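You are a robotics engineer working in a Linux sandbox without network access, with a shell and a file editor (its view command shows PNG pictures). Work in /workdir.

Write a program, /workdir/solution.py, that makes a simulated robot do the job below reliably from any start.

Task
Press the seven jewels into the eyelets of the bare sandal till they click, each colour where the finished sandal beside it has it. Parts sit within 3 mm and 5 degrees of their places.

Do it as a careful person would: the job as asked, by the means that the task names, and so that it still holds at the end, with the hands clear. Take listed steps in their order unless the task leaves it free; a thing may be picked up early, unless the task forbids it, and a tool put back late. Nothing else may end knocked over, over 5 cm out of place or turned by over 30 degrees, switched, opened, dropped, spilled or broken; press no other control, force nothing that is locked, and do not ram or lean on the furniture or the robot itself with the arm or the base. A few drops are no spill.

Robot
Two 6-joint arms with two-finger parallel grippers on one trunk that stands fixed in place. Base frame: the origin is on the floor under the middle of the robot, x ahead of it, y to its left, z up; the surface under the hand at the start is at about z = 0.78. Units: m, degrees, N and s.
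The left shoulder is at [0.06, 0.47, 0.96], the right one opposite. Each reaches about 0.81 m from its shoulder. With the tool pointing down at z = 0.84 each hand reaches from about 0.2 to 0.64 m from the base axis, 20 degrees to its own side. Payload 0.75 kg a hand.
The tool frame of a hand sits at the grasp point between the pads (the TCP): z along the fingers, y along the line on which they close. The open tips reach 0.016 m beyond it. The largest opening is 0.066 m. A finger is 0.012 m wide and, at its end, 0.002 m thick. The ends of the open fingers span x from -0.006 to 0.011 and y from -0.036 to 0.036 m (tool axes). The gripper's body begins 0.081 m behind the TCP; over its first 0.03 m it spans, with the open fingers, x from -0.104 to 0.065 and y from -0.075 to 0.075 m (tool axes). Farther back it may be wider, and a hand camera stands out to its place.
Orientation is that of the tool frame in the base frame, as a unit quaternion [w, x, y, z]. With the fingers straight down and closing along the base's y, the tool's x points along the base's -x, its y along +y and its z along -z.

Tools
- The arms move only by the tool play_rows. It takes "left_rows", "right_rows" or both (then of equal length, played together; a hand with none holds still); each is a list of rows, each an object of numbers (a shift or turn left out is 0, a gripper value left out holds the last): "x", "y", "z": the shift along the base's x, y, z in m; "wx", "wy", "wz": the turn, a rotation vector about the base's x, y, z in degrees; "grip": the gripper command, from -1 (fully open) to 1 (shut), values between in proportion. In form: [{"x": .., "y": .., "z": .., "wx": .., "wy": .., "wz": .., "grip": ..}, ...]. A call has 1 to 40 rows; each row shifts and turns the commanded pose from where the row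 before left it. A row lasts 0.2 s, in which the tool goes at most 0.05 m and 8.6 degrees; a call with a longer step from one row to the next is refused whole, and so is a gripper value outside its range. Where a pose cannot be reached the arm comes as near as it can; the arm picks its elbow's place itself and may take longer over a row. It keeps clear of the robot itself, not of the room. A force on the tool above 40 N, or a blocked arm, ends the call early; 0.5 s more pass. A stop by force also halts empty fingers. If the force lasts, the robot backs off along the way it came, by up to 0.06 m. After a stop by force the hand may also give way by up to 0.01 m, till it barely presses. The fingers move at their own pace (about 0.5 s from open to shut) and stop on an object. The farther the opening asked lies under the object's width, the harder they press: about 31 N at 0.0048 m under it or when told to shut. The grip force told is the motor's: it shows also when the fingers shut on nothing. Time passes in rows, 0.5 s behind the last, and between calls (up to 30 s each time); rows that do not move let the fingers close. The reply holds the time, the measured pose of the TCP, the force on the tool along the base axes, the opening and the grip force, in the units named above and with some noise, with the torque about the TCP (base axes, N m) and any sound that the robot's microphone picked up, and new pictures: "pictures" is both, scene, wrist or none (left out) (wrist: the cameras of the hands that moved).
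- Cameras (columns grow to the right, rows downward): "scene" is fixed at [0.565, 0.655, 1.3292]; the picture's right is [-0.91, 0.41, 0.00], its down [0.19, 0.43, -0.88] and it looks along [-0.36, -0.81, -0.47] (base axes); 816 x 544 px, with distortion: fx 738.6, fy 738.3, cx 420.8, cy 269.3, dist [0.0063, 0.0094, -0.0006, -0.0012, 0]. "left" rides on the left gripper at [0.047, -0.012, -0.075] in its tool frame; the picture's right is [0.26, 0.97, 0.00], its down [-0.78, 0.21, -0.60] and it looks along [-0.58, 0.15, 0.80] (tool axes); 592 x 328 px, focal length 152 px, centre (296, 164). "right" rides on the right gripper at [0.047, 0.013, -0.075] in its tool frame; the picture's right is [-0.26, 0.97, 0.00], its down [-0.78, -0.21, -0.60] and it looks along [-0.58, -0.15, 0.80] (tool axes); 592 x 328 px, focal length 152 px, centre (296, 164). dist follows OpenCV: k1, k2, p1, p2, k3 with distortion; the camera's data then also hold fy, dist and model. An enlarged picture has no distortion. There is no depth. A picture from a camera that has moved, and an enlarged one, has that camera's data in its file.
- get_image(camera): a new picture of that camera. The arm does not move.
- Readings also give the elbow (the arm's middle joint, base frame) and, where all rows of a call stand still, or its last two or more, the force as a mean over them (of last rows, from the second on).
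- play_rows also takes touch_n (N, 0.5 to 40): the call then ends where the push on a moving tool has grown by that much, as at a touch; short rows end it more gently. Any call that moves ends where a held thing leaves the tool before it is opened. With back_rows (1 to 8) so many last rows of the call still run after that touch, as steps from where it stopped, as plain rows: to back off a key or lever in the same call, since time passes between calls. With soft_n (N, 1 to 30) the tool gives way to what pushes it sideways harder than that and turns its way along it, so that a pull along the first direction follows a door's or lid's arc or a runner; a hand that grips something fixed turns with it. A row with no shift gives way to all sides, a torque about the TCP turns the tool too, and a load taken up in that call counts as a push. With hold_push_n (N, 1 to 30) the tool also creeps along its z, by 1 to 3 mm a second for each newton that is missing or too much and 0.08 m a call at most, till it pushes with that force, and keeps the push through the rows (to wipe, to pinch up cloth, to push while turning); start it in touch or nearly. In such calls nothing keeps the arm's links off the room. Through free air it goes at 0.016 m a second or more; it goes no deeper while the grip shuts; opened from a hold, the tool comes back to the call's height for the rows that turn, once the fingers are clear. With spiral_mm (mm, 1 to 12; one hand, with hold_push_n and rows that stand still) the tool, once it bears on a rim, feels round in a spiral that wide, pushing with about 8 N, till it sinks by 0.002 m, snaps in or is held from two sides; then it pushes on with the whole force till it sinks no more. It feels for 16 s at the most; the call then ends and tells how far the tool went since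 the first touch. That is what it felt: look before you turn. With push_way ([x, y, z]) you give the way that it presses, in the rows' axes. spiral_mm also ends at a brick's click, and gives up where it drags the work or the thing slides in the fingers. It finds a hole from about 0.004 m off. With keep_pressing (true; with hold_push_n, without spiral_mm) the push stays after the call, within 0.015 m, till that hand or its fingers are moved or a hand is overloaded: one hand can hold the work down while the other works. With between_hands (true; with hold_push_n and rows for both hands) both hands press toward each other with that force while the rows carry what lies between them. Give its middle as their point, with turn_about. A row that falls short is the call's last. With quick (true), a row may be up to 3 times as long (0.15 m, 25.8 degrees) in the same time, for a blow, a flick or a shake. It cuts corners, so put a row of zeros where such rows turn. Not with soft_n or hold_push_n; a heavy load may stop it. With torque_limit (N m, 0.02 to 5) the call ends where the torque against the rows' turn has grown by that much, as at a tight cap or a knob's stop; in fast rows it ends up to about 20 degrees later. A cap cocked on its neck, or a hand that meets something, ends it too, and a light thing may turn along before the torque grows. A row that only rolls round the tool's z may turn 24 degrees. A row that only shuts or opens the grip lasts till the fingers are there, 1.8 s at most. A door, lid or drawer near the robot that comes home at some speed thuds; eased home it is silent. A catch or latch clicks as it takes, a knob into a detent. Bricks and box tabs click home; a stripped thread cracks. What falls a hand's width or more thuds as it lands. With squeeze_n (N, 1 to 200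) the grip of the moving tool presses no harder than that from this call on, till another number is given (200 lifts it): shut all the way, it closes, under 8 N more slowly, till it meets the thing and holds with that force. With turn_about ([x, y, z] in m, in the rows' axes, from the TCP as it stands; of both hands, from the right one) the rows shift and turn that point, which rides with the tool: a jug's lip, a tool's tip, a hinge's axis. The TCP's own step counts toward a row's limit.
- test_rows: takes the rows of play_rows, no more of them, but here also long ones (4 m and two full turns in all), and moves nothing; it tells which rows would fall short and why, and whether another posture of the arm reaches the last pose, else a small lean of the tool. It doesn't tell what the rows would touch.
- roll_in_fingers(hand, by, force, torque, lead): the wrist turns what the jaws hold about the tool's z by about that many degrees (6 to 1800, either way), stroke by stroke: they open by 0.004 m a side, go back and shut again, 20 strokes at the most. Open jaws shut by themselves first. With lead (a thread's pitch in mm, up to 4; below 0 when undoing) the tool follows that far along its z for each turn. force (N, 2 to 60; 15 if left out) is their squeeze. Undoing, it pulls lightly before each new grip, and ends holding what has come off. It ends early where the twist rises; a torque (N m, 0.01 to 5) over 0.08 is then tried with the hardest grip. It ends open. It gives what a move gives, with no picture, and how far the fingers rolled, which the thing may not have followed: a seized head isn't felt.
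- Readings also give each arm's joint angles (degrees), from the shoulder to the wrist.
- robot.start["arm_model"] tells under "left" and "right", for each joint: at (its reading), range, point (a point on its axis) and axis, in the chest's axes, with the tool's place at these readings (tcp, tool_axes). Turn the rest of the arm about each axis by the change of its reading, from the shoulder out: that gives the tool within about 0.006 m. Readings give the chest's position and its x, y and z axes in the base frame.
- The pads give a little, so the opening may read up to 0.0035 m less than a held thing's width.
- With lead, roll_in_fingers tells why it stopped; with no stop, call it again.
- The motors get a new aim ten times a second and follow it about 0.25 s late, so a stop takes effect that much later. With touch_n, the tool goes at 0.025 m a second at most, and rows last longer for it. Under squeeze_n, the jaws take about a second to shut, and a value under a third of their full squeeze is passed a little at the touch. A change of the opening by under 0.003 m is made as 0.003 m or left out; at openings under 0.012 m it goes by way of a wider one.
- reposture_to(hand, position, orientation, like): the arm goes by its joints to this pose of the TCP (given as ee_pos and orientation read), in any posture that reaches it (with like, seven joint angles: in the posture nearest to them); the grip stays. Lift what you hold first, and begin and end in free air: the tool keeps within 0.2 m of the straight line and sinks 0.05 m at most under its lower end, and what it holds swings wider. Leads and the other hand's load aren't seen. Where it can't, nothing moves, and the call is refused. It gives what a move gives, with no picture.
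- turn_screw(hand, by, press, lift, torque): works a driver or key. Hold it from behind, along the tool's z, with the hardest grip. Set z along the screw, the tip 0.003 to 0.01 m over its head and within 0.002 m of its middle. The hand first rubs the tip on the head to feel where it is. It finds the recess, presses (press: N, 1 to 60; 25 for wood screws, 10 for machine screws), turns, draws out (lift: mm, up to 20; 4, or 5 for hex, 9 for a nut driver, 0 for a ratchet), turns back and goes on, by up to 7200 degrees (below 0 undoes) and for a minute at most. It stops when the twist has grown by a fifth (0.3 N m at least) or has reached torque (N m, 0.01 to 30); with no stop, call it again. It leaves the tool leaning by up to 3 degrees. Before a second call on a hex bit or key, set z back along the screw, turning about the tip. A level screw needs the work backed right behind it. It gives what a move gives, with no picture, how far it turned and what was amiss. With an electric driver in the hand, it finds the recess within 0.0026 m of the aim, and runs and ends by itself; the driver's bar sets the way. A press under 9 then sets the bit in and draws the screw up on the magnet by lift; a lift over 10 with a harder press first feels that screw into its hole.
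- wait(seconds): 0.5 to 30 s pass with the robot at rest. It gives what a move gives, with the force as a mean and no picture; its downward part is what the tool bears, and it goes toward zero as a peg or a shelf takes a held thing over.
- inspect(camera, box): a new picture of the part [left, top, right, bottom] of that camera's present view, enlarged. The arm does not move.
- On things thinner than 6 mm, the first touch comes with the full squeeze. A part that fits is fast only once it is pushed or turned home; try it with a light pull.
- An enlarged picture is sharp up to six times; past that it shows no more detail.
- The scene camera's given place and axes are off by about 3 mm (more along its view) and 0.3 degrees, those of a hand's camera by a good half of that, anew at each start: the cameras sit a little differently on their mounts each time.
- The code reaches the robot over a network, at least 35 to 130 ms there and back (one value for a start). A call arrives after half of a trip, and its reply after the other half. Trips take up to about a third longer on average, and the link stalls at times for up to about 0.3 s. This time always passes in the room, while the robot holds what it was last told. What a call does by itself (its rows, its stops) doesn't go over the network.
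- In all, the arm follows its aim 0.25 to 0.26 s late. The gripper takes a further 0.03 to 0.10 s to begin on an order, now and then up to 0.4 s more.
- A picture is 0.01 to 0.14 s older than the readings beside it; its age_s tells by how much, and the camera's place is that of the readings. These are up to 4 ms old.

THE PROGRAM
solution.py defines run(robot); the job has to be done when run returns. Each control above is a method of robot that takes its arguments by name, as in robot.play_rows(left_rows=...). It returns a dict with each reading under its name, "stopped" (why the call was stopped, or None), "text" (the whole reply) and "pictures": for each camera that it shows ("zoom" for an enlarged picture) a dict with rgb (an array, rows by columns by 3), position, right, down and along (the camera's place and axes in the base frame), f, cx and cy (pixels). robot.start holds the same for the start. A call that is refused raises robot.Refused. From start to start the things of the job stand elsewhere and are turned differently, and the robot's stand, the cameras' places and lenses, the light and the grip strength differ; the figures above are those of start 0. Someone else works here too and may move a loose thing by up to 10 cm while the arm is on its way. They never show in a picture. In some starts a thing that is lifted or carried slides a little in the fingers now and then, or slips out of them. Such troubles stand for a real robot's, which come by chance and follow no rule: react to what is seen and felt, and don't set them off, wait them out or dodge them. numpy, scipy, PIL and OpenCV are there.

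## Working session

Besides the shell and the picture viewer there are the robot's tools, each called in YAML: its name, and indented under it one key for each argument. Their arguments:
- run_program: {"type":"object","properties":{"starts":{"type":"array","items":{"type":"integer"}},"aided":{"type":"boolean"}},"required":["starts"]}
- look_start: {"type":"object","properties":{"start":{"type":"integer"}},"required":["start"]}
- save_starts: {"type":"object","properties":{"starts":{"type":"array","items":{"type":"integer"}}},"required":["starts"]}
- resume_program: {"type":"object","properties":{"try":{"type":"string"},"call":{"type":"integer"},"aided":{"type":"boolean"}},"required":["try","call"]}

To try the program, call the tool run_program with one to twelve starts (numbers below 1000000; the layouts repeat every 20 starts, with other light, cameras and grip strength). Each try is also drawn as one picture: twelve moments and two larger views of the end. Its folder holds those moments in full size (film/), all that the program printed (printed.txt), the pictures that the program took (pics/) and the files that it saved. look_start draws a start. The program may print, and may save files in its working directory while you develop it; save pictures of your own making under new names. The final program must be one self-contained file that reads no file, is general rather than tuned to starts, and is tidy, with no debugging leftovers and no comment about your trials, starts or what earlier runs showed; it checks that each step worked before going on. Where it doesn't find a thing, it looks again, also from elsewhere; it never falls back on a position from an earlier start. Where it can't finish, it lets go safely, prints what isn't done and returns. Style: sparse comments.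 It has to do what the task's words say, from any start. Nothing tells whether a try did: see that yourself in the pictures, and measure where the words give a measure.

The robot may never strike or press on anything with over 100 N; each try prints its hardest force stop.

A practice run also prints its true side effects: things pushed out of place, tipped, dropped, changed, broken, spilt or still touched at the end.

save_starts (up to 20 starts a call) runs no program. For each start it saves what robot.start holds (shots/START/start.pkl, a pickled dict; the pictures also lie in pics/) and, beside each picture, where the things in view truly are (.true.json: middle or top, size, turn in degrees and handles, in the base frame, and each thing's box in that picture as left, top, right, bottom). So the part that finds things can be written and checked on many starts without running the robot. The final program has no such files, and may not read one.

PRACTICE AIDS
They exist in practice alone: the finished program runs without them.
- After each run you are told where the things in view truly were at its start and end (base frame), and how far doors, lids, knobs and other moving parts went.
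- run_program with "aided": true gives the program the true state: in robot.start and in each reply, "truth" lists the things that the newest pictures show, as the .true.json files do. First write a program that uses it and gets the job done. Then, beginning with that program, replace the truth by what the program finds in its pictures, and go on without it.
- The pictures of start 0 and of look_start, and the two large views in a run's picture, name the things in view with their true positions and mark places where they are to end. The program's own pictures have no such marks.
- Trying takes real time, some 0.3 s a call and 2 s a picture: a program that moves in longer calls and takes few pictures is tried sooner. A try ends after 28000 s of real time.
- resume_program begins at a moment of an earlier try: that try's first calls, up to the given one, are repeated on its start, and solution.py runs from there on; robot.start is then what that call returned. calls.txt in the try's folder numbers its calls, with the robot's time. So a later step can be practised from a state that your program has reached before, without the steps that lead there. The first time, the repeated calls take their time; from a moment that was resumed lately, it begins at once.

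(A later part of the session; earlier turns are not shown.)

```bash
cd /workdir && cat src/a_base.py src/b_view.py src/c_arm.py
```

```text
import contextlib
import copy
import functools
import itertools

import cv2
import numpy as np
from scipy.optimize import least_squares
from scipy.spatial.transform import Rotation

MM = 1e-3
AHEAD, LEFT, UP = np.eye(3)
DOWN = np.diag([-1.0, 1.0, -1.0])
TABLE = 0.78


class Failed(Exception):
    """A step did not work."""


def unit(v):
    v = np.asarray(v, float)
    return v / np.maximum(np.linalg.norm(v, axis=-1, keepdims=True), 1e-12)


def norm(v):
    return float(np.linalg.norm(v))


def cross(a, b):
    return np.array([a[1] * b[2] - a[2] * b[1], a[2] * b[0] - a[0] * b[2], a[0] * b[1] - a[1] * b[0]])


def turn(w):
    return cv2.Rodrigues(np.array(w, float))[0]


def about(axis, degrees):
    return turn(unit(axis) * np.radians(degrees))


def turn_of(R):
    return Rotation.from_matrix(R).as_rotvec()


def angle(a, b):
    return float(np.degrees(np.arccos(np.clip(unit(a) @ unit(b), -1, 1))))


def turn_onto(a, b):
    """Smallest rotation that takes direction a to direction b."""
    w = cross(unit(a), unit(b))
    return about(w if norm(w) > 1e-9 else frame_along(a)[:, 0], angle(a, b))


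def frame_along(z, x_hint=None):
    z = unit(z)
    if x_hint is None or norm(cross(z, x_hint)) < 1e-6:
        x_hint = np.eye(3)[np.argmin(np.abs(z))]
    y = unit(cross(z, x_hint))
    return np.column_stack([cross(y, z), y, z])


class Pose:
    def __init__(self, R=np.eye(3), p=(0, 0, 0)):
        self.R, self.p = np.array(R, float), np.array(p, float)

    def __call__(self, points):
        return np.asarray(points) @ self.R.T + self.p

    def __mul__(self, other):
        return Pose(self.R @ other.R, self(other.p))

    def inv(self):
        return Pose(self.R.T, -self.R.T @ self.p)

    def shifted(self, d):
        return Pose(self.R, self.p + d)

    def to(self, other):
        """Shift and rotation vector that lead to the other pose."""
        return np.r_[other.p - self.p, turn_of(other.R @ self.R.T)]

    def moved(self, step):
        return Pose(turn(step[3:]) @ self.R, self.p + step[:3])

    @property
    def z(self):
        return self.R[:, 2]


def pose_of_picture(pic):
    R = np.column_stack([pic["right"], pic["down"], pic["along"]])
    return Pose(Rotation.from_matrix(R).as_matrix(), pic["position"])


# ---------------------------------------------------------------- pictures

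CONTRAST = np.array([[0.15, 0.15, 0.08], [0.8, -0.8, 0.0], [0.4, 0.4, -0.8]], np.float32)


class View:
    """A picture with its camera's pose, and a mask of what the own fingers hide."""

    def __init__(self, rgb, f, centre, pose):
        self.raw, self.f, self.c, self.pose = rgb, float(f), np.array(centre, float), pose
        self.rgb = cv2.GaussianBlur(rgb.astype(np.float32), (0, 0), 0.7)
        self.size = np.array(rgb.shape[1::-1])
        self.hidden = np.zeros(rgb.shape[:2], np.uint8)

    def project(self, X):
        d = (np.asarray(X) - self.pose.p) @ self.pose.R
        return d[..., :2] / np.maximum(d[..., 2:], 1e-4) * self.f + self.c

    def depth(self, X):
        return (np.asarray(X) - self.pose.p) @ self.pose.z

    def ray(self, uv):
        d = (np.asarray(uv, float) - self.c) / self.f
        return unit(np.concatenate([d, np.ones_like(d[..., :1])], -1) @ self.pose.R.T)

    def on_level(self, uv, z):
        d = self.ray(uv)
        return self.pose.p + d * (z - self.pose.p[2]) / np.minimum(d[..., 2:], -0.05)

    def sample(self, uv, image=None):
        uv = np.asarray(uv, np.float32) - 0.5
        flat = uv if uv.ndim == 3 else uv.reshape(1, -1, 2)
        out = cv2.remap(self.rgb if image is None else image, flat, None, cv2.INTER_LINEAR,
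                        borderMode=cv2.BORDER_REPLICATE)
        return out if uv.ndim == 3 else out[0]

    def sees(self, uv, margin=2):
        inside = ((uv > margin) & (uv < self.size - margin)).all(-1)
        ij = np.clip(uv, 0, self.size - 1).astype(int)
        return inside & (self.hidden[ij[..., 1], ij[..., 0]] == 0)

    def hide(self, corners, margin=1.0 * MM):
        hull = cv2.convexHull(np.clip(self.project(corners), -2e4, 2e4).astype(np.int32))
        cv2.fillConvexPoly(self.hidden, hull, 1)
        cv2.polylines(self.hidden, [hull], True, 1, int(2 * margin * self.f / max(self.depth(corners).max(), 0.02)) + 1)

    def warped(self, homography, size):
        """Picture and mask of what is unseen, for a mapping from new pixels to own ones."""
        half = np.array([[1, 0, 0.5], [0, 1, 0.5], [0, 0, 1]])
        H = np.linalg.inv(half) @ homography @ half
        flags = cv2.INTER_LINEAR | cv2.WARP_INVERSE_MAP
        rgb = cv2.warpPerspective(self.rgb, H, size, flags=flags, borderMode=cv2.BORDER_REPLICATE)
        return rgb, cv2.warpPerspective(self.hidden, H, size, flags=flags, borderValue=1)

    def matrix(self):
        return np.array([[self.f, 0, self.c[0]], [0, self.f, self.c[1]], [0, 0, 1]])

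    def facing(self, X, metres_a_pixel, side):
        """The surroundings of X as a camera pointed straight at it would show them."""
        d = X - self.pose.p
        pose = Pose(frame_along(d, self.pose.R[:, 0]), self.pose.p)
        f = norm(d) / metres_a_pixel
        K = np.array([[f, 0, side / 2], [0, f, side / 2], [0, 0, 1]])
        shrink = self.f / self.depth(X) * metres_a_pixel
        source = self
        if shrink > 1.5:
            source = View(cv2.GaussianBlur(self.rgb, (0, 0), 0.35 * shrink), self.f, self.c, self.pose)
            source.hidden = self.hidden
        rgb, hidden = source.warped(self.matrix() @ self.pose.R.T @ pose.R @ np.linalg.inv(K), (side, side))
        out = View(rgb, f, (side / 2, side / 2), pose)
        out.rgb, out.hidden = rgb, hidden
        return out

    def plan(self, z, corner, metres_a_pixel, size):
        """Top view of the level z; columns run along x and rows along y."""
        M = np.array([[metres_a_pixel, 0, corner[0]], [0, metres_a_pixel, corner[1]], [0, 0, z]])
        M[:, 2] -= self.pose.p
        rgb, hidden = self.warped(self.matrix() @ self.pose.R.T @ M, size)
        j, i = np.meshgrid(np.arange(size[0]), np.arange(size[1]))
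        ahead = self.pose.z @ M
        return rgb, (hidden > 0) | (ahead[0] * j + ahead[1] * i + ahead[2] < 0.02)


def nearest_edges(view, X, tangent, reach):
    """For outline points: pixel, normal, offset of the best colour edge along it, and its strength."""
    uv = view.project(X)
    t = unit(view.project(X + 1e-4 * tangent) - uv)
    n = np.column_stack([-t[:, 1], t[:, 0]])
    step = max(0.5, reach / 10)
    s = np.arange(-reach - step, reach + 1.01 * step, step)
    at = uv[:, None] + n[:, None] * s[None, :, None]
    gap = max(0.75, 0.7 * step) * n[:, None]
    side = 1.2 * t[:, None]
    a = view.sample(at + gap + side) + view.sample(at + gap - side)
    b = view.sample(at - gap + side) + view.sample(at - gap - side)
    light = (a + b).mean(axis=(1, 2))[:, None] / 4 + 40
    g = np.linalg.norm((a - b) @ CONTRAST.T, axis=2) / 2 / light
    peak = (g[:, 1:-1] >= g[:, :-2]) & (g[:, 1:-1] >= g[:, 2:])
    k = 1 + np.argmax(peak * np.sqrt(g[:, 1:-1]) * np.exp(-0.7 * (s[1:-1] / reach) ** 2), axis=1)
    i = np.arange(len(X))
    lo, mid, hi = g[i, k - 1], g[i, k], g[i, k + 1]
    offset = s[k] + step * np.clip(0.5 * (lo - hi) / np.minimum(lo - 2 * mid + hi, -1e-6), -1, 1)
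    strength = mid * peak[i, k - 1] * view.sees(uv) * view.sees(uv + n * offset[:, None])
    return uv, n, offset, strength


def fit_outline(view, outline, pose, spread, reaches, prior=None):
    """Rigid pose whose outline lies on the picture's edges, and the share of it that does.

    outline(eye) gives points, tangents and weights as seen from eye in the model's frame;
    spread holds the six standard deviations around the prior pose, in the base's axes."""
    prior = prior or pose
    stiff = np.diag(1 / np.asarray(spread, float) ** 2)
    for reach in reaches:
        X, T, w = outline(pose.inv()(view.pose.p))
        X = pose(X)
        uv, n, offset, strength = nearest_edges(view, X, T @ pose.R.T, reach)
        d = (X - view.pose.p) @ view.pose.R
        lift = np.column_stack([n, -(n * d[:, :2]).sum(1) / d[:, 2]]) * (view.f / d[:, 2:]) @ view.pose.R.T
        J = np.hstack([lift, np.cross(X - pose.p, lift)])
        w = w * np.clip(strength / 0.06, 0, 1)
        back = pose.to(prior)
        step = np.zeros(6)
        for width in (reach, 0.5 * reach, 0.3 * reach):
            width = max(width, 0.7)
            k = w / (1 + ((offset - J @ step) / width) ** 2) ** 2 / max(1.0, 0.1 * reach ** 2)
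            step = np.linalg.solve(J.T @ (k[:, None] * J) + stiff, J.T @ (k * offset) + stiff @ back)
        pose = pose.moved(step)
    return pose, support(view, outline, pose)


def support(view, outline, pose):
    X, T, w = outline(pose.inv()(view.pose.p))
    uv, _, offset, strength = nearest_edges(view, pose(X), T @ pose.R.T, 2.5)
    seen = w * view.sees(uv)
    good = np.clip(strength / 0.06, 0, 1) / (1 + (offset / 1.2) ** 4)
    return float((seen * good).sum() / max(seen.sum(), 0.4 * w.sum()))


SECTORS = 8


def sector_of(tangents):
    return np.round(np.arctan2(tangents[:, 0], -tangents[:, 1]) / np.pi * SECTORS).astype(int) % SECTORS


def edge_sectors(rgb, hidden):
    """Strength of edges, by the direction across them."""
    tone = rgb @ CONTRAST.T / (cv2.blur(rgb.mean(2), (9, 9))[..., None] + 40)
    gx, gy = cv2.Sobel(tone, -1, 1, 0) / 4, cv2.Sobel(tone, -1, 0, 1) / 4
    xx, yy, xy = (gx * gx).sum(2), (gy * gy).sum(2), (gx * gy).sum(2)
    strength, across = np.sqrt(xx + yy), 0.5 * np.arctan2(2 * xy, xx - yy)
    strength = strength / (strength + 0.06) * (strength > 0.8 * cv2.blur(strength, (5, 5)))
    return [np.where(hidden, 0.25, strength * np.cos(across - k * np.pi / SECTORS) ** 8).astype(np.float32)
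            for k in range(SECTORS)]


def shifted(image, d):
    return cv2.warpAffine(image, np.float32([[1, 0, -d[0]], [0, 1, -d[1]]]), image.shape[::-1])


def fit_parts(view, parts, guess, within, spread):
    """Pose of a rigid thing whose separate parts, given by parts(eye), are each sought first."""
    pieces = parts(guess.inv()(view.pose.p))
    centres = np.array([X.mean(0) for X, _, _ in pieces])
    pixel, reach = 0.5 * MM, int(within / 0.5e-3) + 8
    near = view.facing(guess(centres.mean(0)), pixel, 2 * (reach + 130))
    edges = edge_sectors(near.rgb, near.hidden > 0)
    maps = []
    for X, T, _ in pieces:
        uv = near.project(guess(X))
        sectors = sector_of(near.project(guess(X + 1e-4 * T)) - uv)
        corners = np.clip(uv, reach, near.size - reach - 1).astype(int) - reach
        maps.append(sum(edges[s][v:v + 2 * reach + 1, u:u + 2 * reach + 1] for (u, v), s in zip(corners, sectors)) / len(X))
    loose = [cv2.GaussianBlur(cv2.dilate(m, np.ones((5, 5))), (0, 0), 1) for m in maps]
    spots = near.project(guess(centres))
    arms = spots - spots.mean(0)
    options = []
    for roll in np.unique(np.round(np.linspace(-2, 2, 9) * spread[5], 2)):
        for growth in np.linspace(-1.3, 1.3, 7) * within / view.depth(guess.p):
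            moves = growth * arms + roll * arms[:, ::-1] * [-1, 1]
            _, score, _, at = cv2.minMaxLoc(sum(shifted(m, d) for m, d in zip(loose, moves)))
            options.append((score, at + moves))
    found, trust = [], []
    v, u = np.mgrid[:2 * reach + 1, :2 * reach + 1]
    for m, spot, at in zip(maps, spots, max(options, key=lambda option: option[0])[1]):
        _, score, _, peak = cv2.minMaxLoc(m * (np.hypot(u - at[0], v - at[1]) < 5))
        found.append(spot + peak - reach)
        trust.append(max(score - 0.27, 0.0) * 4)

    def misfit(step):
        gaps = (near.project(guess.moved(step)(centres)) - found) * np.array(trust)[:, None]
        return np.r_[gaps.ravel(), step / spread]

    pose = guess.moved(least_squares(misfit, np.zeros(6), loss="soft_l1", x_scale=spread).x)
    reaches = [max(2.0, r * MM * view.f / view.depth(pose.p)) for r in (1.2, 1.0, 0.7, 0.5, 0.4)]
    return fit_outline(view, lambda eye: joined(parts(eye)), pose, spread, reaches, guess)


def circle(centre, radius, count):
    a = np.arange(count) * 2 * np.pi / count
    ring = np.column_stack([np.cos(a), np.sin(a), 0 * a])
    return centre + radius * ring, np.column_stack([-ring[:, 1], ring[:, 0], 0 * a]), np.ones(count)


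def line(a, b, count):
    a, b = np.asarray(a, float), np.asarray(b, float)
    s = (np.arange(count)[:, None] + 0.5) / count
    return a + s * (b - a), np.tile(unit(b - a), (count, 1)), np.ones(count)


def joined(parts):
    return tuple(np.concatenate(column) for column in zip(*parts))


# ---------------------------------------------------------------- arms

JOINTS = [0, 1, 3, 4, 5, 6]
FULL_OPENING = 0.066


class Chain:
    """Kinematics of one arm."""

    def __init__(self, model, chest):
        self.at = np.radians(np.array(model["at"])[JOINTS])
        self.range = np.radians(np.array(model["range"])[JOINTS])
        self.points = chest(np.array(model["point"])[JOINTS])
        self.axes = unit(np.array(model["axis"])[JOINTS]) @ chest.R.T
        self.tool = chest * Pose(Rotation.from_matrix(np.array(model["tool_axes"]).T).as_matrix(), model["tcp"])
        self.shoulder = self.points[1]

    def forward(self, q):
        R, t, points, axes = np.eye(3), np.zeros(3), [], []
        for point, axis, change in zip(self.points, self.axes, q - self.at):
            points.append(R @ point + t)
            axes.append(R @ axis)
            R = R @ turn(axis * change)
            t = points[-1] - R @ point
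        pose = Pose(R, t) * self.tool
        return pose, np.vstack([np.cross(axes, pose.p - np.array(points)).T, np.transpose(axes)])

    def inverse(self, pose, q):
        """Joint angles for the pose, found from q on, and what remains of the way."""
        q = np.array(q, float)
        for _ in range(40):
            now, J = self.forward(q)
            miss = now.to(pose)
            if np.abs(miss).max() < 1e-6:
                break
            step = np.linalg.solve(J.T @ J + (1e-7 + 0.01 * miss @ miss) * np.eye(6), J.T @ miss)
            q += step / max(1.0, np.abs(step).max() / 0.5)
        return q, norm(miss)

    def posture(self, pose):
        """Elbow-up joint angles for the pose, or None if it is not well within reach."""
        wrist = pose.p - 0.2 * pose.z - self.shoulder
        if norm(wrist) > 0.66:
            return None
        before = self.tool.p - 0.2 * self.tool.z - self.shoulder
        swing = np.arctan2(wrist[1], wrist[0]) - np.arctan2(before[1], before[0])
        q = np.array([self.at[0] + swing * self.axes[0, 2], 0.3, 1.3, 0.0, 1.3, 0.0])
        now = self.forward(q)[0]
        roll = turn_of(now.R.T @ turn_onto(pose.z, now.z) @ pose.R)[2]
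        q[5] = roll * np.sign(self.axes[5] @ self.tool.z)
        q, miss = self.inverse(pose, q)
        q[3:] = (q[3:] + np.pi) % (2 * np.pi) - np.pi
        if q[4] < 0:
            q[3:] = q[3] - np.pi * np.sign(q[3]), -q[4], q[5] - np.pi * np.sign(q[5])
        inside = (q > self.range[:, 0] + 0.12).all() and (q < self.range[:, 1] - 0.08).all()
        return q if miss < 1e-4 and inside and q[2] > np.radians(30) and q[4] > np.radians(12) else None


class Arm:
    """Moves one arm exactly, by leading each joint's command by what its friction holds back."""

    def __init__(self, robot, side):
        start = robot.start
        self.robot, self.side = robot, side
        self.chain = Chain(start["arm_model"][side], Pose(np.array(start["chest axes"]).T, start["chest position"]))
        self.lead, self.heard = np.zeros(6), ""
        self.read(start)

    def read(self, reply):
        w, x, y, z = reply[self.side + "_orientation"]
        self.pose = Pose(Rotation.from_quat([x, y, z, w]).as_matrix(), reply[self.side + "_ee_pos"])
        q = np.radians(np.array(reply[self.side + "_joint angles"])[JOINTS])
        model, J = self.chain.forward(q)
        weight = np.array([9.0, 9.0, 9.0, 1.0, 1.0, 1.0])
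        self.q = q + np.linalg.solve(J.T @ (weight[:, None] * J) + np.eye(6), J.T @ (weight * model.to(self.pose)))
        self.width = reply[self.side + "_gripper_width"]
        self.heard += str(reply.get("heard", ""))
        self.force = np.array(reply.get(self.side + "_mean force", reply[self.side + "_contact_force"]))

    def slack(self):
        out = norm((self.pose.p - self.chain.shoulder)[:2])
        return np.radians([0.13, 0.2 + 1.1 * out, 0.42, 0.17, 0.25, 0.1])

    def play(self, poses, grip=None, rest=0, **options):
        rows = []
        for a, b in zip(poses, poses[1:]):
            step = a.to(b)
            parts = int(max(norm(step[:3]) / 0.049, np.degrees(norm(step[3:])) / 8.5)) + 1
            values = np.r_[step[:3], np.degrees(step[3:])] / parts
            rows += [dict(zip(("x", "y", "z", "wx", "wy", "wz"), map(float, values))) for _ in range(parts)]
        rows += [{} for _ in range(rest)]
        if grip is not None:
            rows[0]["grip"] = float(grip)
        for k in range(0, len(rows), 40):
            reply = self.robot.play_rows(**{self.side + "_rows": rows[k:k + 40]}, **options)
            self.read(reply)
            if reply["stopped"]:
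                break
        return reply["stopped"]

    def near_posture(self, goal):
        """Joint angles for a goal close by; joints that hardly need to move are left where they stick."""
        q = self.chain.inverse(goal, self.q)[0]
        stays = np.abs(q - self.q) < np.radians([0.05, 0.05, 0.6, 0.1, 0.05, 0.4])
        J = self.chain.forward(q)[1] * np.array([1, 1, 1, 0.03, 0.03, 0.03])[:, None]
        back = (self.q - q) * stays
        free = J * ~stays
        return q + back - np.linalg.solve(free.T @ free + 1e-5 * np.eye(6), free.T @ J @ back)

    def move(self, goal, pace=0.035, rest=1):
        way = self.pose.to(goal)
        q0, q1 = self.q, self.chain.posture(goal)
        if q1 is None or (norm(way[:3]) < 0.1 and norm(way[3:]) < 0.5):
            q1 = self.near_posture(goal)
        p0, p1 = self.chain.forward(q0)[0].p, self.chain.forward(q1)[0].p
        count = int(max(norm(p1 - p0) / pace, np.abs(q1 - q0).max() / 0.13)) + 1
        track = [q0]
        for s in np.r_[np.arange(1, count), count - 0.35, count - 0.1, count] / count:
            q = q0 + s * (q1 - q0)
            track.append(self.chain.inverse(Pose(self.chain.forward(q)[0].R, p0 + s * (p1 - p0)), q)[0])
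        slack, lead = self.slack(), self.lead
        aims = [q0 + lead]
        for before, q in zip(track, track[1:]):
            lead = np.clip(lead + 40 * (q - before), -slack, slack)
            if len(aims) == 1:
                aims.append(q0 + 0.5 * (self.lead + lead))
            aims.append(q + lead)
        stopped = self.play([self.chain.forward(q)[0] for q in aims], rest=rest)
        self.lead = np.clip(aims[-1] - self.q, -slack, slack) if norm(q1 - q0) < 0.05 else lead
        if stopped:
            self.lead = np.zeros(6)
            raise Failed(f"the {self.side} arm was stopped ({stopped})")

    def shift(self, step, pace=0.035):
        self.move(self.pose.shifted(step), pace)

    def travel(self, goal, clear=TABLE + 0.115):
        """Goes to the goal at a height that clears the sandals."""
        for pose in (self.pose, goal):
            if pose.p[2] < clear - 0.005:
                self.move(pose.shifted(UP * (clear - pose.p[2])))
        self.move(goal)

    def strain(self, pose):
        """How awkward the pose is: a stretched arm is inexact, and the wrist must keep room to turn."""
        q = self.chain.posture(pose)
        if q is None:
            return np.inf
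        q = np.degrees(q)
        return 2 * max(0, 58 - q[2]) + 2 * max(0, abs(q[5]) - 160) + max(0, 25 - q[4]) + max(0, abs(q[3]) - 100)

    def push(self, force, way, seconds):
        self.play([], rest=round(seconds / 0.2), hold_push_n=force, push_way=[float(c) for c in way])
```

```bash
cd /workdir && cat src/d_jewel.py src/e_strap.py
```

```text
# ---------------------------------------------------------------- jewels

# Radius and height of a jewel from the pin's tip to the stone's top, about the middle of its brass cup.
PROFILE = MM * np.array([(0, -11.25), (1.3, -11.25), (2.4, -9.85), (2.4, -8.75), (2.1, -8.25), (2.1, -4.25),
                         (7.3, -4.25), (8, -3.55), (8, 4.25), (6.9, 4.25), (6.6, 6.3), (4.2, 8.1), (0, 8.1)])
RIM, STONE = 8, 9
HALF_CUP, TOP, PIN_LENGTH = 4.25 * MM, 8.1 * MM, 7 * MM


def radius_at(z):
    return np.interp(z, PROFILE[:, 1] + 1e-8 * np.arange(len(PROFILE)), PROFILE[:, 0], left=-1, right=-1)


def jewel_outline(eye):
    """Edges of a jewel that show from eye."""
    far, azimuth = np.hypot(eye[0], eye[1]), np.arctan2(eye[1], eye[0])
    run = np.diff(PROFILE, axis=0)
    normal = unit(np.column_stack([run[:, 1], -run[:, 0]]))
    level = normal[:, 0] * PROFILE[:-1, 0] + normal[:, 1] * (PROFILE[:-1, 1] - eye[2])
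    parts = []
    for k, (r, z) in enumerate(PROFILE[1:-1], 1):
        X, T, w = circle((0, 0, z), r, int(r / 0.13e-3))
        towards = X[:, :2] @ eye[:2] / r
        below, above = normal[k - 1, 0] * towards > level[k - 1], normal[k, 0] * towards > level[k]
        keep = (below | above) if k == STONE or (k == RIM and eye[2] < z) else below != above
        parts.append((X[keep], T[keep], w[keep]))
    for k in np.flatnonzero(np.abs(level) < normal[:, 0] * far):
        for sign in (-1, 1):
            a = azimuth + sign * np.arccos(level[k] / (normal[k, 0] * far))
            ends = PROFILE[k:k + 2, [0, 0, 1]] * [np.cos(a), np.sin(a), 1]
            parts.append(line(*ends, int(norm(run[k]) / 0.8e-3 + 0.7)))
    X, T, w = joined(parts)
    path = X[:, None] + unit(eye - X)[:, None] * MM * np.arange(1, 20, 1.3)[:, None]
    shown = ~(np.hypot(path[..., 0], path[..., 1]) < radius_at(path[..., 2]) - 0.15 * MM).any(1)
    return X[shown], T[shown], w[shown]


def jewel_faces(eye, points):
    """What the lines of sight through these points meet first: 0 nothing, 1 brass, 2 the stone."""
    path = points[:, None] - unit(eye - points)[:, None] * MM * np.arange(-13, 13, 0.4)[:, None]
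    inside = np.hypot(path[..., 0], path[..., 1]) < radius_at(path[..., 2])
    height = path[np.arange(len(points)), inside.argmax(1), 2]
    return inside.any(1) * (1 + (height > PROFILE[STONE, 1]))


def brass_map(rgb):
    r, g, b = np.moveaxis(np.log(rgb + 6), -1, 0)
    return np.clip((g - b - 0.25) / 0.8, 0, 1) * np.clip((r - g + 0.12) / 0.12, 0, 1)


GRAIN, STAMP = 0.7 * MM, 41


@functools.lru_cache(maxsize=None)
def jewel_stamps():
    """Look of a jewel for axes spread evenly round a camera: axis, brass filter, edge pixels and their sectors."""
    stamps = []
    grid = (np.mgrid[:STAMP, :STAMP][::-1].reshape(2, -1).T - STAMP // 2) * GRAIN
    for tilt in np.radians(np.arange(0, 181, 18)):
        count = max(1, round(24 * np.sin(tilt)))
        R = about([0, 1, 0], np.degrees(tilt))
        eye = np.array([0, 0, -0.15]) @ R
        faces = jewel_faces(eye, np.column_stack([grid, np.zeros(len(grid))]) @ R).reshape(STAMP, STAMP)
        brass, stone = (faces == 1) * 1.0, (faces == 2) * 1.0
        around = cv2.dilate(brass + stone, np.ones((7, 7))) - brass + stone
        weights = (brass / brass.sum() - around / around.sum()).astype(np.float32)
        X, T, _ = jewel_outline(eye)
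        for roll in np.arange(count) * 360 / count:
            Q = about(UP, roll) @ R
            x, t = X[::2] @ Q.T, T[::2] @ Q.T
            pixels = np.round(x[:, :2] * 0.15 / (0.15 + x[:, 2:]) / GRAIN).astype(int) + STAMP // 2
            spin = cv2.getRotationMatrix2D((STAMP // 2, STAMP // 2), -roll, 1)
            stamps.append((Q[:, 2], cv2.warpAffine(weights, spin, (STAMP, STAMP)), pixels, sector_of(t)))
    return stamps


def jewel_guesses(view, place, within, axis=None, cone=180, count=7):
    """Rough poses of a jewel near place, the likeliest first."""
    span = 2 * int(within / GRAIN) + 1
    near = view.facing(place, GRAIN, span + STAMP - 1)
    hidden = near.hidden > 0
    brass = np.where(hidden, 0.2, brass_map(near.rgb)).astype(np.float32)
    edges = edge_sectors(near.rgb, hidden)
    found = []
    for direction, weights, pixels, sectors in jewel_stamps():
        direction = near.pose.R @ direction
        if axis is None or angle(direction, axis) < cone:
            score = sum(edges[s][v:v + span, u:u + span] for (u, v), s in zip(pixels, sectors)) / len(pixels)
            _, best, _, at = cv2.minMaxLoc(score + 0.6 * cv2.matchTemplate(brass, weights, cv2.TM_CCORR))
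            spot = near.pose.p + near.ray(np.array(at) + STAMP / 2) * norm(place - near.pose.p)
            found.append((best, Pose(frame_along(direction), spot)))
    picked = []
    for score, pose in sorted(found, key=lambda item: -item[0]):
        if len(picked) < count and all(angle(pose.z, p.z) > 20 or norm(pose.p - p.p) > 5 * MM for _, p in picked):
            picked.append((score, pose))
    return [pose for score, pose in picked if score > 0.7 * picked[0][0]]


class Jewel:
    """A jewel's pose as one picture shows it, with how well it fits and its stone's tone."""

    def __init__(self, view, guess, spread, prior=None):
        pixel = max(norm(guess.p - view.pose.p) / view.f, 0.2 * MM)
        near = view.facing(guess.p, pixel, 2 * int(0.02 / pixel))
        reaches = [max(2.0, r * MM / pixel) for r in (2.2, 1.8, 1.4, 1.0, 0.8, 0.6, 0.4, 0.4)]
        self.pose, self.fit = fit_outline(near, jewel_outline, guess, spread, reaches, prior)
        self.eye = view.pose.p
        grid = np.mgrid[-14:14.1:0.7, -14:14.1:0.7].reshape(2, -1).T * MM
        points = self.pose.p + grid @ near.pose.R[:, :2].T
        faces = jewel_faces(self.pose.inv()(self.eye), self.pose.inv()(points))
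        uv = near.project(points)
        rgb, seen = near.sample(uv), near.sees(uv)
        brass = brass_map(rgb)
        cup, stone = seen & (faces == 1), seen & (faces == 2)
        shown = float(seen[faces > 0].mean()) if faces.any() else 0.0
        self.tone = np.median(rgb[stone], axis=0) if stone.sum() > 40 else None
        pale = (1 - np.clip(2 * brass[cup], 0, 1)).sum()
        wrong = max(0.3 * pale, 1.5 * pale - 0.4 * cup.sum()) + np.clip(2 * brass[stone] - 0.6, 0, 1).sum()
        self.score = self.fit - wrong / max(cup.sum() + stone.sum(), 1) - max(0.0, 0.6 - shown)
        if pale > 0.75 * cup.sum() - 5:
            self.score -= 0.3


def find_jewel(view, place, within, axis=None, cone=180, depth=0.012):
    """The jewel near place that fits best."""
    guesses = jewel_guesses(view, place, within, axis, cone)
    return max((Jewel(view, g, [depth] * 3 + [0.5] * 3) for g in guesses), key=lambda j: j.score, default=None)


# ---------------------------------------------------------------- sandals

# A strap's frame lies in its middle eyelet, with y towards the toe and z along the eyelets.
EYELETS = MM * np.array([(0, 0, 0), (28, 0, -0.7), (-28, 0, -0.7), (15, 31, -2.3), (-15, 31, -2.3),
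                         (15, -31, 2.5), (-15, -31, 2.5)])
RING = 5.6 * MM
SEAT = np.array([0, 0, 4.6 * MM])
STRAP_HEIGHT, INSOLE_HEIGHT = 0.069, 0.027
ALL_SET, NONE_SET = [True] * len(EYELETS), [False] * len(EYELETS)


def strap_parts(filled, eye):
    """Outlines of a strap's seven places: a jewel where one is set, else the eyelet."""
    parts = []
    for spot, full in zip(EYELETS, filled):
        if full:
            X, T, w = jewel_outline(eye - spot - SEAT)
            head = X[:, 2] > -4.3 * MM
            parts.append((X[head] + spot + SEAT, T[head], 0.4 * w[head]))
        else:
            parts.append(circle(spot, RING, 36))
    return parts


def fit_strap(view, guess, filled, within, lean):
    return fit_parts(view, functools.partial(strap_parts, filled), guess, within, np.array([within] * 3 + [lean] * 3))


def peaks(score, apart, count):
    score, found = score.copy(), []
    for _ in range(count):
        _, best, _, at = cv2.minMaxLoc(score)
        found.append((best, at))
        cv2.circle(score, at, apart, -1e9, -1)
    return found


def strap_guesses(view, place, reach):
    """Rough poses of the patterns of seven light spots on a dark ground near place, the clearest first."""
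    pixel = 1.5 * MM
    side = int(2 * reach / pixel)
    corner = place[:2] - reach
    rgb, hidden = view.plan(place[2], corner, pixel, (side, side))
    light = np.log(rgb.max(2) + 15)
    ground = cv2.morphologyEx(light, cv2.MORPH_OPEN, np.ones((17, 17)))
    spots = np.where(hidden, 0.1, cv2.GaussianBlur(np.minimum(light - ground, 0.8), (0, 0), 2.2)).astype(np.float32)
    between = [(a + b) / 2 for a, b in itertools.combinations(EYELETS, 2) if 0.031 < norm(a - b) < 0.04]
    options = []
    for yaw, scale in itertools.product(range(0, 180, 6), (0.92, 1.0, 1.1)):
        R = about(UP, yaw)[:2] * scale / pixel
        on = np.array([shifted(spots, R @ spot) for spot in EYELETS])
        off = np.mean([shifted(spots, R @ spot) for spot in between], axis=0)
        options.append((on.mean(0) + on.min(0) - 2 * off, yaw, scale))
    scores = np.array([option[0] for option in options])
    guesses = []
    for score, (u, v) in peaks(scores.max(0), 30, 4):
        _, yaw, scale = options[scores[:, v, u].argmax()]
        spot = np.r_[corner + pixel * np.array([u + 0.5, v + 0.5]), place[2]]
        if score > 0.1:
            guesses.append(Pose(about(UP, yaw), view.pose.p + (spot - view.pose.p) / scale))
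    return guesses


def toe_ahead(view, strap):
    """How clearly the insole runs on behind the strap rather than ahead of it."""
    patch = np.array([(x, y, INSOLE_HEIGHT - STRAP_HEIGHT) for x in (-0.012, 0, 0.012) for y in (0.11, 0.125, 0.14)])
    warmth = []
    for sign in (-1, 1):
        uv = view.project(strap(patch * [1, sign, 1]))
        rgb = np.log(view.sample(uv)[view.sees(uv)] + 6)
        warmth.append(np.median(rgb[:, 0] - rgb[:, 2]) if len(rgb) > 2 else None)
    return 0.0 if None in warmth else float(warmth[0] - warmth[1])


def jewel_spots(view, place, reach, count):
    """Places near place that show a round brassy thing of a jewel's size."""
    side = int(2 * reach / MM)
    corner = place[:2] - reach
    rgb, hidden = view.plan(place[2], corner, MM, (side, side))
    rims = []
    for k, edges in enumerate(edge_sectors(rgb, hidden)):
        edges = cv2.GaussianBlur(cv2.dilate(edges, np.ones((3, 3))), (0, 0), 1.5)
        out = 8 * np.array([np.cos(k * np.pi / SECTORS), np.sin(k * np.pi / SECTORS)])
        rims += [shifted(edges, out), shifted(edges, -out)]
    brass = cv2.dilate(cv2.blur(brass_map(rgb), (5, 5)), np.ones((11, 11)))
    score = np.exp(np.log(np.array(rims) + 0.05).mean(0)) * np.minimum(brass, 0.8) * ~hidden
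    return [np.r_[corner + MM * (np.array(at) + 0.5), place[2]] for best, at in peaks(score, 15, count) if best > 0.07]


def shows_rings(view, strap, filled):
    """Whether there is a bare eyelet at just the places that are not filled."""
    for spot, full in zip(EYELETS, filled):
        middle, ring = (view.sample(view.project(strap(circle(spot, r, 16)[0]))) for r in (1.5 * MM, 4.4 * MM))
        if (brass_map(ring).mean() > 0.3 and middle.mean() < 0.9 * ring.mean()) == full:
            return False
    return True


def stone_tones(view, strap):
    top = np.vstack([circle(SEAT + 7 * MM * UP, r * MM, 12)[0] for r in (1.5, 3, 4.5)])
    return [np.median(view.sample(view.project(strap(spot + top))), axis=0) for spot in EYELETS]
```

```bash
cd /workdir && cat src/f_hand.py src/g_plan.py
```

```text
# ---------------------------------------------------------------- hands

TIP = 15.5 * MM
PAD = 3.5 * MM
BODY = MM * np.array([(x, s * y, z) for s in (-1, 1) for x, y, z in
                      ((-104, 30, -81), (-104, 30, -120), (65, 35, -72), (-30, 75, -81), (30, 75, -81))])
PIN, CUP = "pin", "cup"
GRIP_WIDTH = {PIN: (1.8 * MM, 5.8 * MM), CUP: (12 * MM, 17 * MM)}
GOOD_FIT = 0.52


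def finger_corners(opening, sign, back):
    """Corners of a finger's cross-section that far behind its tip, in the tool's frame."""
    inner, outer = sign * opening / 2, sign * (opening / 2 + 1.5 * MM + 0.415 * back)
    near, far = 9.6 * MM + 0.206 * back, -0.6 * MM - 0.116 * back
    return np.array([(far, inner, TIP - back), (near, inner, TIP - back), (near, outer, TIP - back), (far, outer, TIP - back)])


def finger_parts(opening, eye):
    parts = []
    for sign in (-1, 1):
        tip, root = finger_corners(opening, sign, 0), finger_corners(opening, sign, 0.022)
        parts.append(joined([line(tip[2], root[2], 25), line(tip[0], tip[1], 14), line(tip[0], root[0], 20)]))
    return parts


class Grasp:
    """Where a jewel is to sit in the tool's frame. At pitch 0 the fingers come along its axis from the stone's side."""

    def __init__(self, part, pitch, opening):
        self.part, self.pitch, self.opening = part, pitch, opening
        R = about(LEFT, 180 - pitch)
        if part == PIN:
            middle = np.array([4.5 * MM, 0, TIP - 6 * MM])
            corners = np.vstack([finger_corners(0, 1, back) for back in (0, 0.013)])
            place = middle + R[:, 2] * (((corners - middle) @ R[:, 2]).max() + 2.6 * MM + HALF_CUP)
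        else:
            place = np.array([PAD, 0, TIP - 1.5 * MM - 3 * MM * abs(R[0, 2])])
        self.local = Pose(R, place)

    def tips(self):
        half = self.opening / 2 + 1.5 * MM
        return np.array([(x, y, TIP) for x in (-4 * MM, 9.6 * MM) for y in (-half, half)])

    def tool(self, jewel, R, back=0.0):
        """The tool's pose nearest to the orientation R, that far short of the grasp."""
        R = turn_onto(R @ self.local.z, jewel.z) @ R
        return Pose(R, jewel.p - R @ (self.local.p + back * np.array([0.15, 0, 1])))

    def misfit(self, local):
        miss = local.p - self.local.p
        along = miss @ self.local.z
        return max(abs(along) / 1.3e-3, norm(miss - along * self.local.z) / 2.2e-3, angle(local.z, self.local.z) / 8)


class Hand(Arm):
    """An arm with its fingers and its camera."""

    def __init__(self, robot, side):
        super().__init__(robot, side)
        picture = robot.start["pictures"][side]
        self.given = self.pose.inv() * pose_of_picture(picture)
        self.mount, self.calibrated = self.given, False
        self.wide = View(picture["rgb"], picture["f"], (picture["cx"], picture["cy"]), self.given)
        self.rest = Pose(DOWN, (0.33, np.copysign(0.33, self.chain.shoulder[1]), TABLE + 0.2))
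        self.held = None

    def look(self, place, radius):
        """A picture that shows a ball of this radius round place as large as it can."""
        wide, local = self.wide, self.pose.inv()(place)
        R = frame_along(local - wide.pose.p)
        uv = wide.project(local + circle(0, radius, 12)[0] @ R.T)
        half = np.clip((np.ptp(uv, axis=0) / wide.size).max(), 1 / 6, 0.99) * wide.size / 2
        middle = np.clip((uv.min(0) + uv.max(0)) / 2, half, wide.size - half)
        reply = self.robot.inspect(camera=self.side, box=[int(round(b)) for b in np.r_[middle - half, middle + half]])
        self.heard += str(reply.get("heard", ""))
        picture = reply["pictures"]["zoom"]
        tool = pose_of_picture(picture) * self.given.inv()
        view = View(picture["rgb"], picture["f"], (picture["cx"], picture["cy"]), tool * self.mount)
        view.tool = tool
        for sign in (-1, 1):
            view.hide(tool(np.vstack([finger_corners(self.width + MM, sign, back) for back in (0, 0.065)])))
        return view

    def calibrate(self):
        """Finds where the camera sits relative to the open fingertips."""
        self.open_to(FULL_OPENING)
        for step in ((0, 0, 0), (0.06, 0, 0), (-0.03, 0, 0.05), (-0.08, 0, 0)):
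            self.move(self.rest.shifted(step))
            view = self.look(self.pose([PAD, 0, TIP - 0.006]), 0.026)
            view.hidden[:] = 0
            spread = np.array([0.004] * 3 + [1e-4] * 3)
            fingers, fit = fit_parts(view, functools.partial(finger_parts, FULL_OPENING), view.tool, 0.005, spread)
            if fit > 0.55:
                self.mount = fingers.inv() * view.pose
                return

    def open_to(self, opening):
        self.held = None
        self.play([], grip=1 - 2 * opening / FULL_OPENING, rest=2, squeeze_n=200)

    def holds(self, part):
        return self.held is not None and GRIP_WIDTH[part][0] < self.width < GRIP_WIDTH[part][1]

    def over(self, place, distance):
        """The most upright pose from which the camera sees place ahead of the fingers."""
        local = np.array([self.given.p[0] - 0.13 * (distance - self.given.p[2]), 0, distance])
        across = cross(place - self.chain.shoulder, UP)
        poses = [Pose(R, place - R @ local) for R in (about(across, tilt) @ DOWN for tilt in range(0, 60, 8))]
        costs = [0.4 * self.strain(pose) + angle(pose.z, -UP) for pose in poses]
        if min(costs) == np.inf:
            raise Failed(f"the {self.side} hand does not reach there")
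        return poses[int(np.argmin(costs))]

    def see(self, place, within, axis=None, cone=35):
        """The jewel near place; looks a second time, more widely, before it gives up."""
        for within, axis in ((within, axis), (max(1.5 * within, 0.015), None)):
            view = self.look(place, within + 0.014)
            jewel = find_jewel(view, place, within, axis, cone)
            if jewel and jewel.score > GOOD_FIT:
                jewel.local = view.tool.inv() * jewel.pose
                return jewel
        raise Failed("the jewel is not where it was")

    def see_held(self):
        guess = self.pose * self.held
        jewel = self.see(guess.p, 0.006, guess.z)
        self.held = jewel.local
        return jewel

    def take(self, jewel, grasp, R):
        """Closes in on the jewel, picture by picture, and grips it."""
        planned = jewel.z
        self.open_to(grasp.opening)
        for back, within in ((0.04, 0.018), (0.016, 0.008)):
            self.move(grasp.tool(jewel, R, back))
            jewel = self.see(jewel.p, within, jewel.z).pose
            if angle(jewel.z, planned) > 25:
                raise Failed("the jewel lies otherwise than it seemed")
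        for leeway in (1.0, 1.0, 1.15, 1.3, 1.5):
            self.move(grasp.tool(jewel, R), pace=0.012)
            found = self.see(jewel.p, 0.005, jewel.z)
            jewel = found.pose
            if grasp.misfit(found.local) < leeway:
                break
            if self.force[2] > 11:
                raise Failed("something is in the fingers' way")
        else:
            raise Failed("the fingers do not get round the jewel")
        self.held = found.local
        for squeeze in (6, 200):
            self.play([], grip=1, rest=4, squeeze_n=squeeze)
            if not self.holds(grasp.part):
                self.open_to(grasp.opening)
                raise Failed("the fingers did not close on the jewel")


# ---------------------------------------------------------------- planning

def lowest(jewel):
    """Height of what the jewel lies on, or of the rim of the hole that it stands in."""
    if angle(jewel.z, UP) < 25:
        return jewel.p[2] - HALF_CUP
    return jewel.p[2] + (PROFILE @ [-norm(jewel.z[:2]), jewel.z[2]]).min()


def awkwardness(tool, jewel, straps):
    """Cost of a tool's pose at a jewel by its lean and by how near its body comes to things."""
    tilt, skew = angle(tool.z, -UP), abs(90 - angle(tool.R[:, 1], UP))
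    body = tool(BODY)
    room = body[:, 2].min() - max(jewel.p[2], TABLE + 0.012)
    for strap in straps:
        near = np.linalg.norm((body - strap.p)[:, :2], axis=1) < 0.1
        room = min([room, *(body[near, 2] - strap.p[2] - 0.02)])
    if tilt > 46 or skew > 32 or room < 0.012:
        return np.inf
    return 0.8 * tilt + skew + max(0.0, 0.035 - room) / MM


def cheapest(hand, options):
    """Of options (cost, tool pose, ...), the best once the arm's strain is counted in."""
    best = (np.inf,)
    for cost, tool, *more in sorted(options, key=lambda option: option[0]):
        if cost >= best[0]:
            break
        cost += hand.strain(tool)
        if cost < best[0]:
            best = (cost, tool, *more)
    return best


def plan_grasp(hand, jewel, parts, neighbours, straps, tried):
    """Cost, tool pose and grasp. The pin lets the other hand take the cup; the cup only serves to lay the jewel anew."""
    options = []
    frame = frame_along(jewel.z, UP)
    pitches = {PIN: range(86, 181, 7), CUP: range(-134, 135, 7)}
    for part, spin in itertools.product(parts, range(0, 360, 10)):
        for pitch in pitches[part]:
            R = frame @ about(UP, spin) @ about(LEFT, pitch - 180)
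            if R[2, 2] > -0.68:
                continue
            grasp = Grasp(part, pitch, 15 * MM if part == PIN else 24 * MM)
            lift = max(0.0, lowest(jewel) + 0.8 * MM - grasp.tool(jewel, R)(grasp.tips())[:, 2].min())
            grasp.local = grasp.local.shifted(-lift * R[2])
            tool = grasp.tool(jewel, R)
            cost = awkwardness(tool, jewel, straps) + 4 * lift / MM + (np.inf if lift > 3.5 * MM else 0)
            if part == PIN:
                cost += 0.6 * abs(pitch - 100) + 1.5 * max(0, 100 - pitch)
            else:
                cost += 70 + 3 * max(0, abs(abs(pitch) - 90) - 42) + 5 * (pitch < 0)
            tips = tool(grasp.tips())
            cost += sum(8 * max(0.0, 15 - np.linalg.norm((tips - p)[:, :2], axis=1).min() / MM) for p in neighbours)
            cost += sum(25 * (part == used) * (1 + (angle(R[:, 0], x) < 40)) for used, x in tried)
            options.append((cost, tool, grasp))
    return cheapest(hand, options)


def plan_laying(hand, spot, straps):
    """Cost and tool pose for laying the held jewel on its side, as flat as the hand's body allows."""
    held = Pose(frame_along(hand.held.z, LEFT) @ about(UP, 90), hand.held.p)
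    outward = unit((spot - hand.chain.shoulder) * [1, 1, 0])
    options = []
    for yaw, tilt, spin in itertools.product(range(0, 360, 20), range(30, 121, 5), (0, 180)):
        jewel = Pose(about(UP, yaw) @ about(LEFT, tilt) @ about(UP, spin), spot)
        tool = jewel * held.inv()
        if tool.z[2] < -0.68:
            options.append((awkwardness(tool, jewel, straps) + 2 * abs(tilt - 90) + 4 * max(0, 78 - tilt) - 25 * tool.z @ outward, tool))
    return cheapest(hand, options)


def free_spot(views, hands, straps):
    """A place for a jewel with nothing round it, well on the table and within the hands' reach."""
    pixel, size = 2.5 * MM, (72, 240)
    corner = np.array([straps[0].p[0] - 0.04, -0.45])
    x, y = corner[:, None, None] + pixel * (np.mgrid[:size[1], :size[0]][::-1] + 0.5)
    costs = []
    for view in views:
        rgb, hidden = view.plan(TABLE + 0.006, corner, pixel / 2, (2 * size[0], 2 * size[1]))
        edges = np.where(hidden, 1, np.max(edge_sectors(rgb, hidden), axis=0)).astype(np.float32)
        edges = cv2.resize(edges ** 2, size, interpolation=cv2.INTER_AREA)
        costs.append(cv2.GaussianBlur(edges, (0, 0), 0.022 / pixel))
    cost = np.min(costs, axis=0) + 1.5 * np.maximum(0, straps[0].p[0] + 0.04 - x)
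    for hand in hands:
        far = np.hypot(x - hand.chain.shoulder[0], y - hand.chain.shoulder[1])
        cost += 0.3 * np.maximum(0, far - 0.48) + 3 * np.maximum(0, far - 0.62)
    for strap in straps:
        cost += np.hypot(x - strap.p[0], y - strap.p[1]) < 0.15
    best = np.unravel_index(cost.argmin(), cost.shape)
    return np.array([x[best], y[best], TABLE + 0.008])


def chroma(tone):
    light = np.log(np.asarray(tone) + 15)
    return light - light.mean()
```

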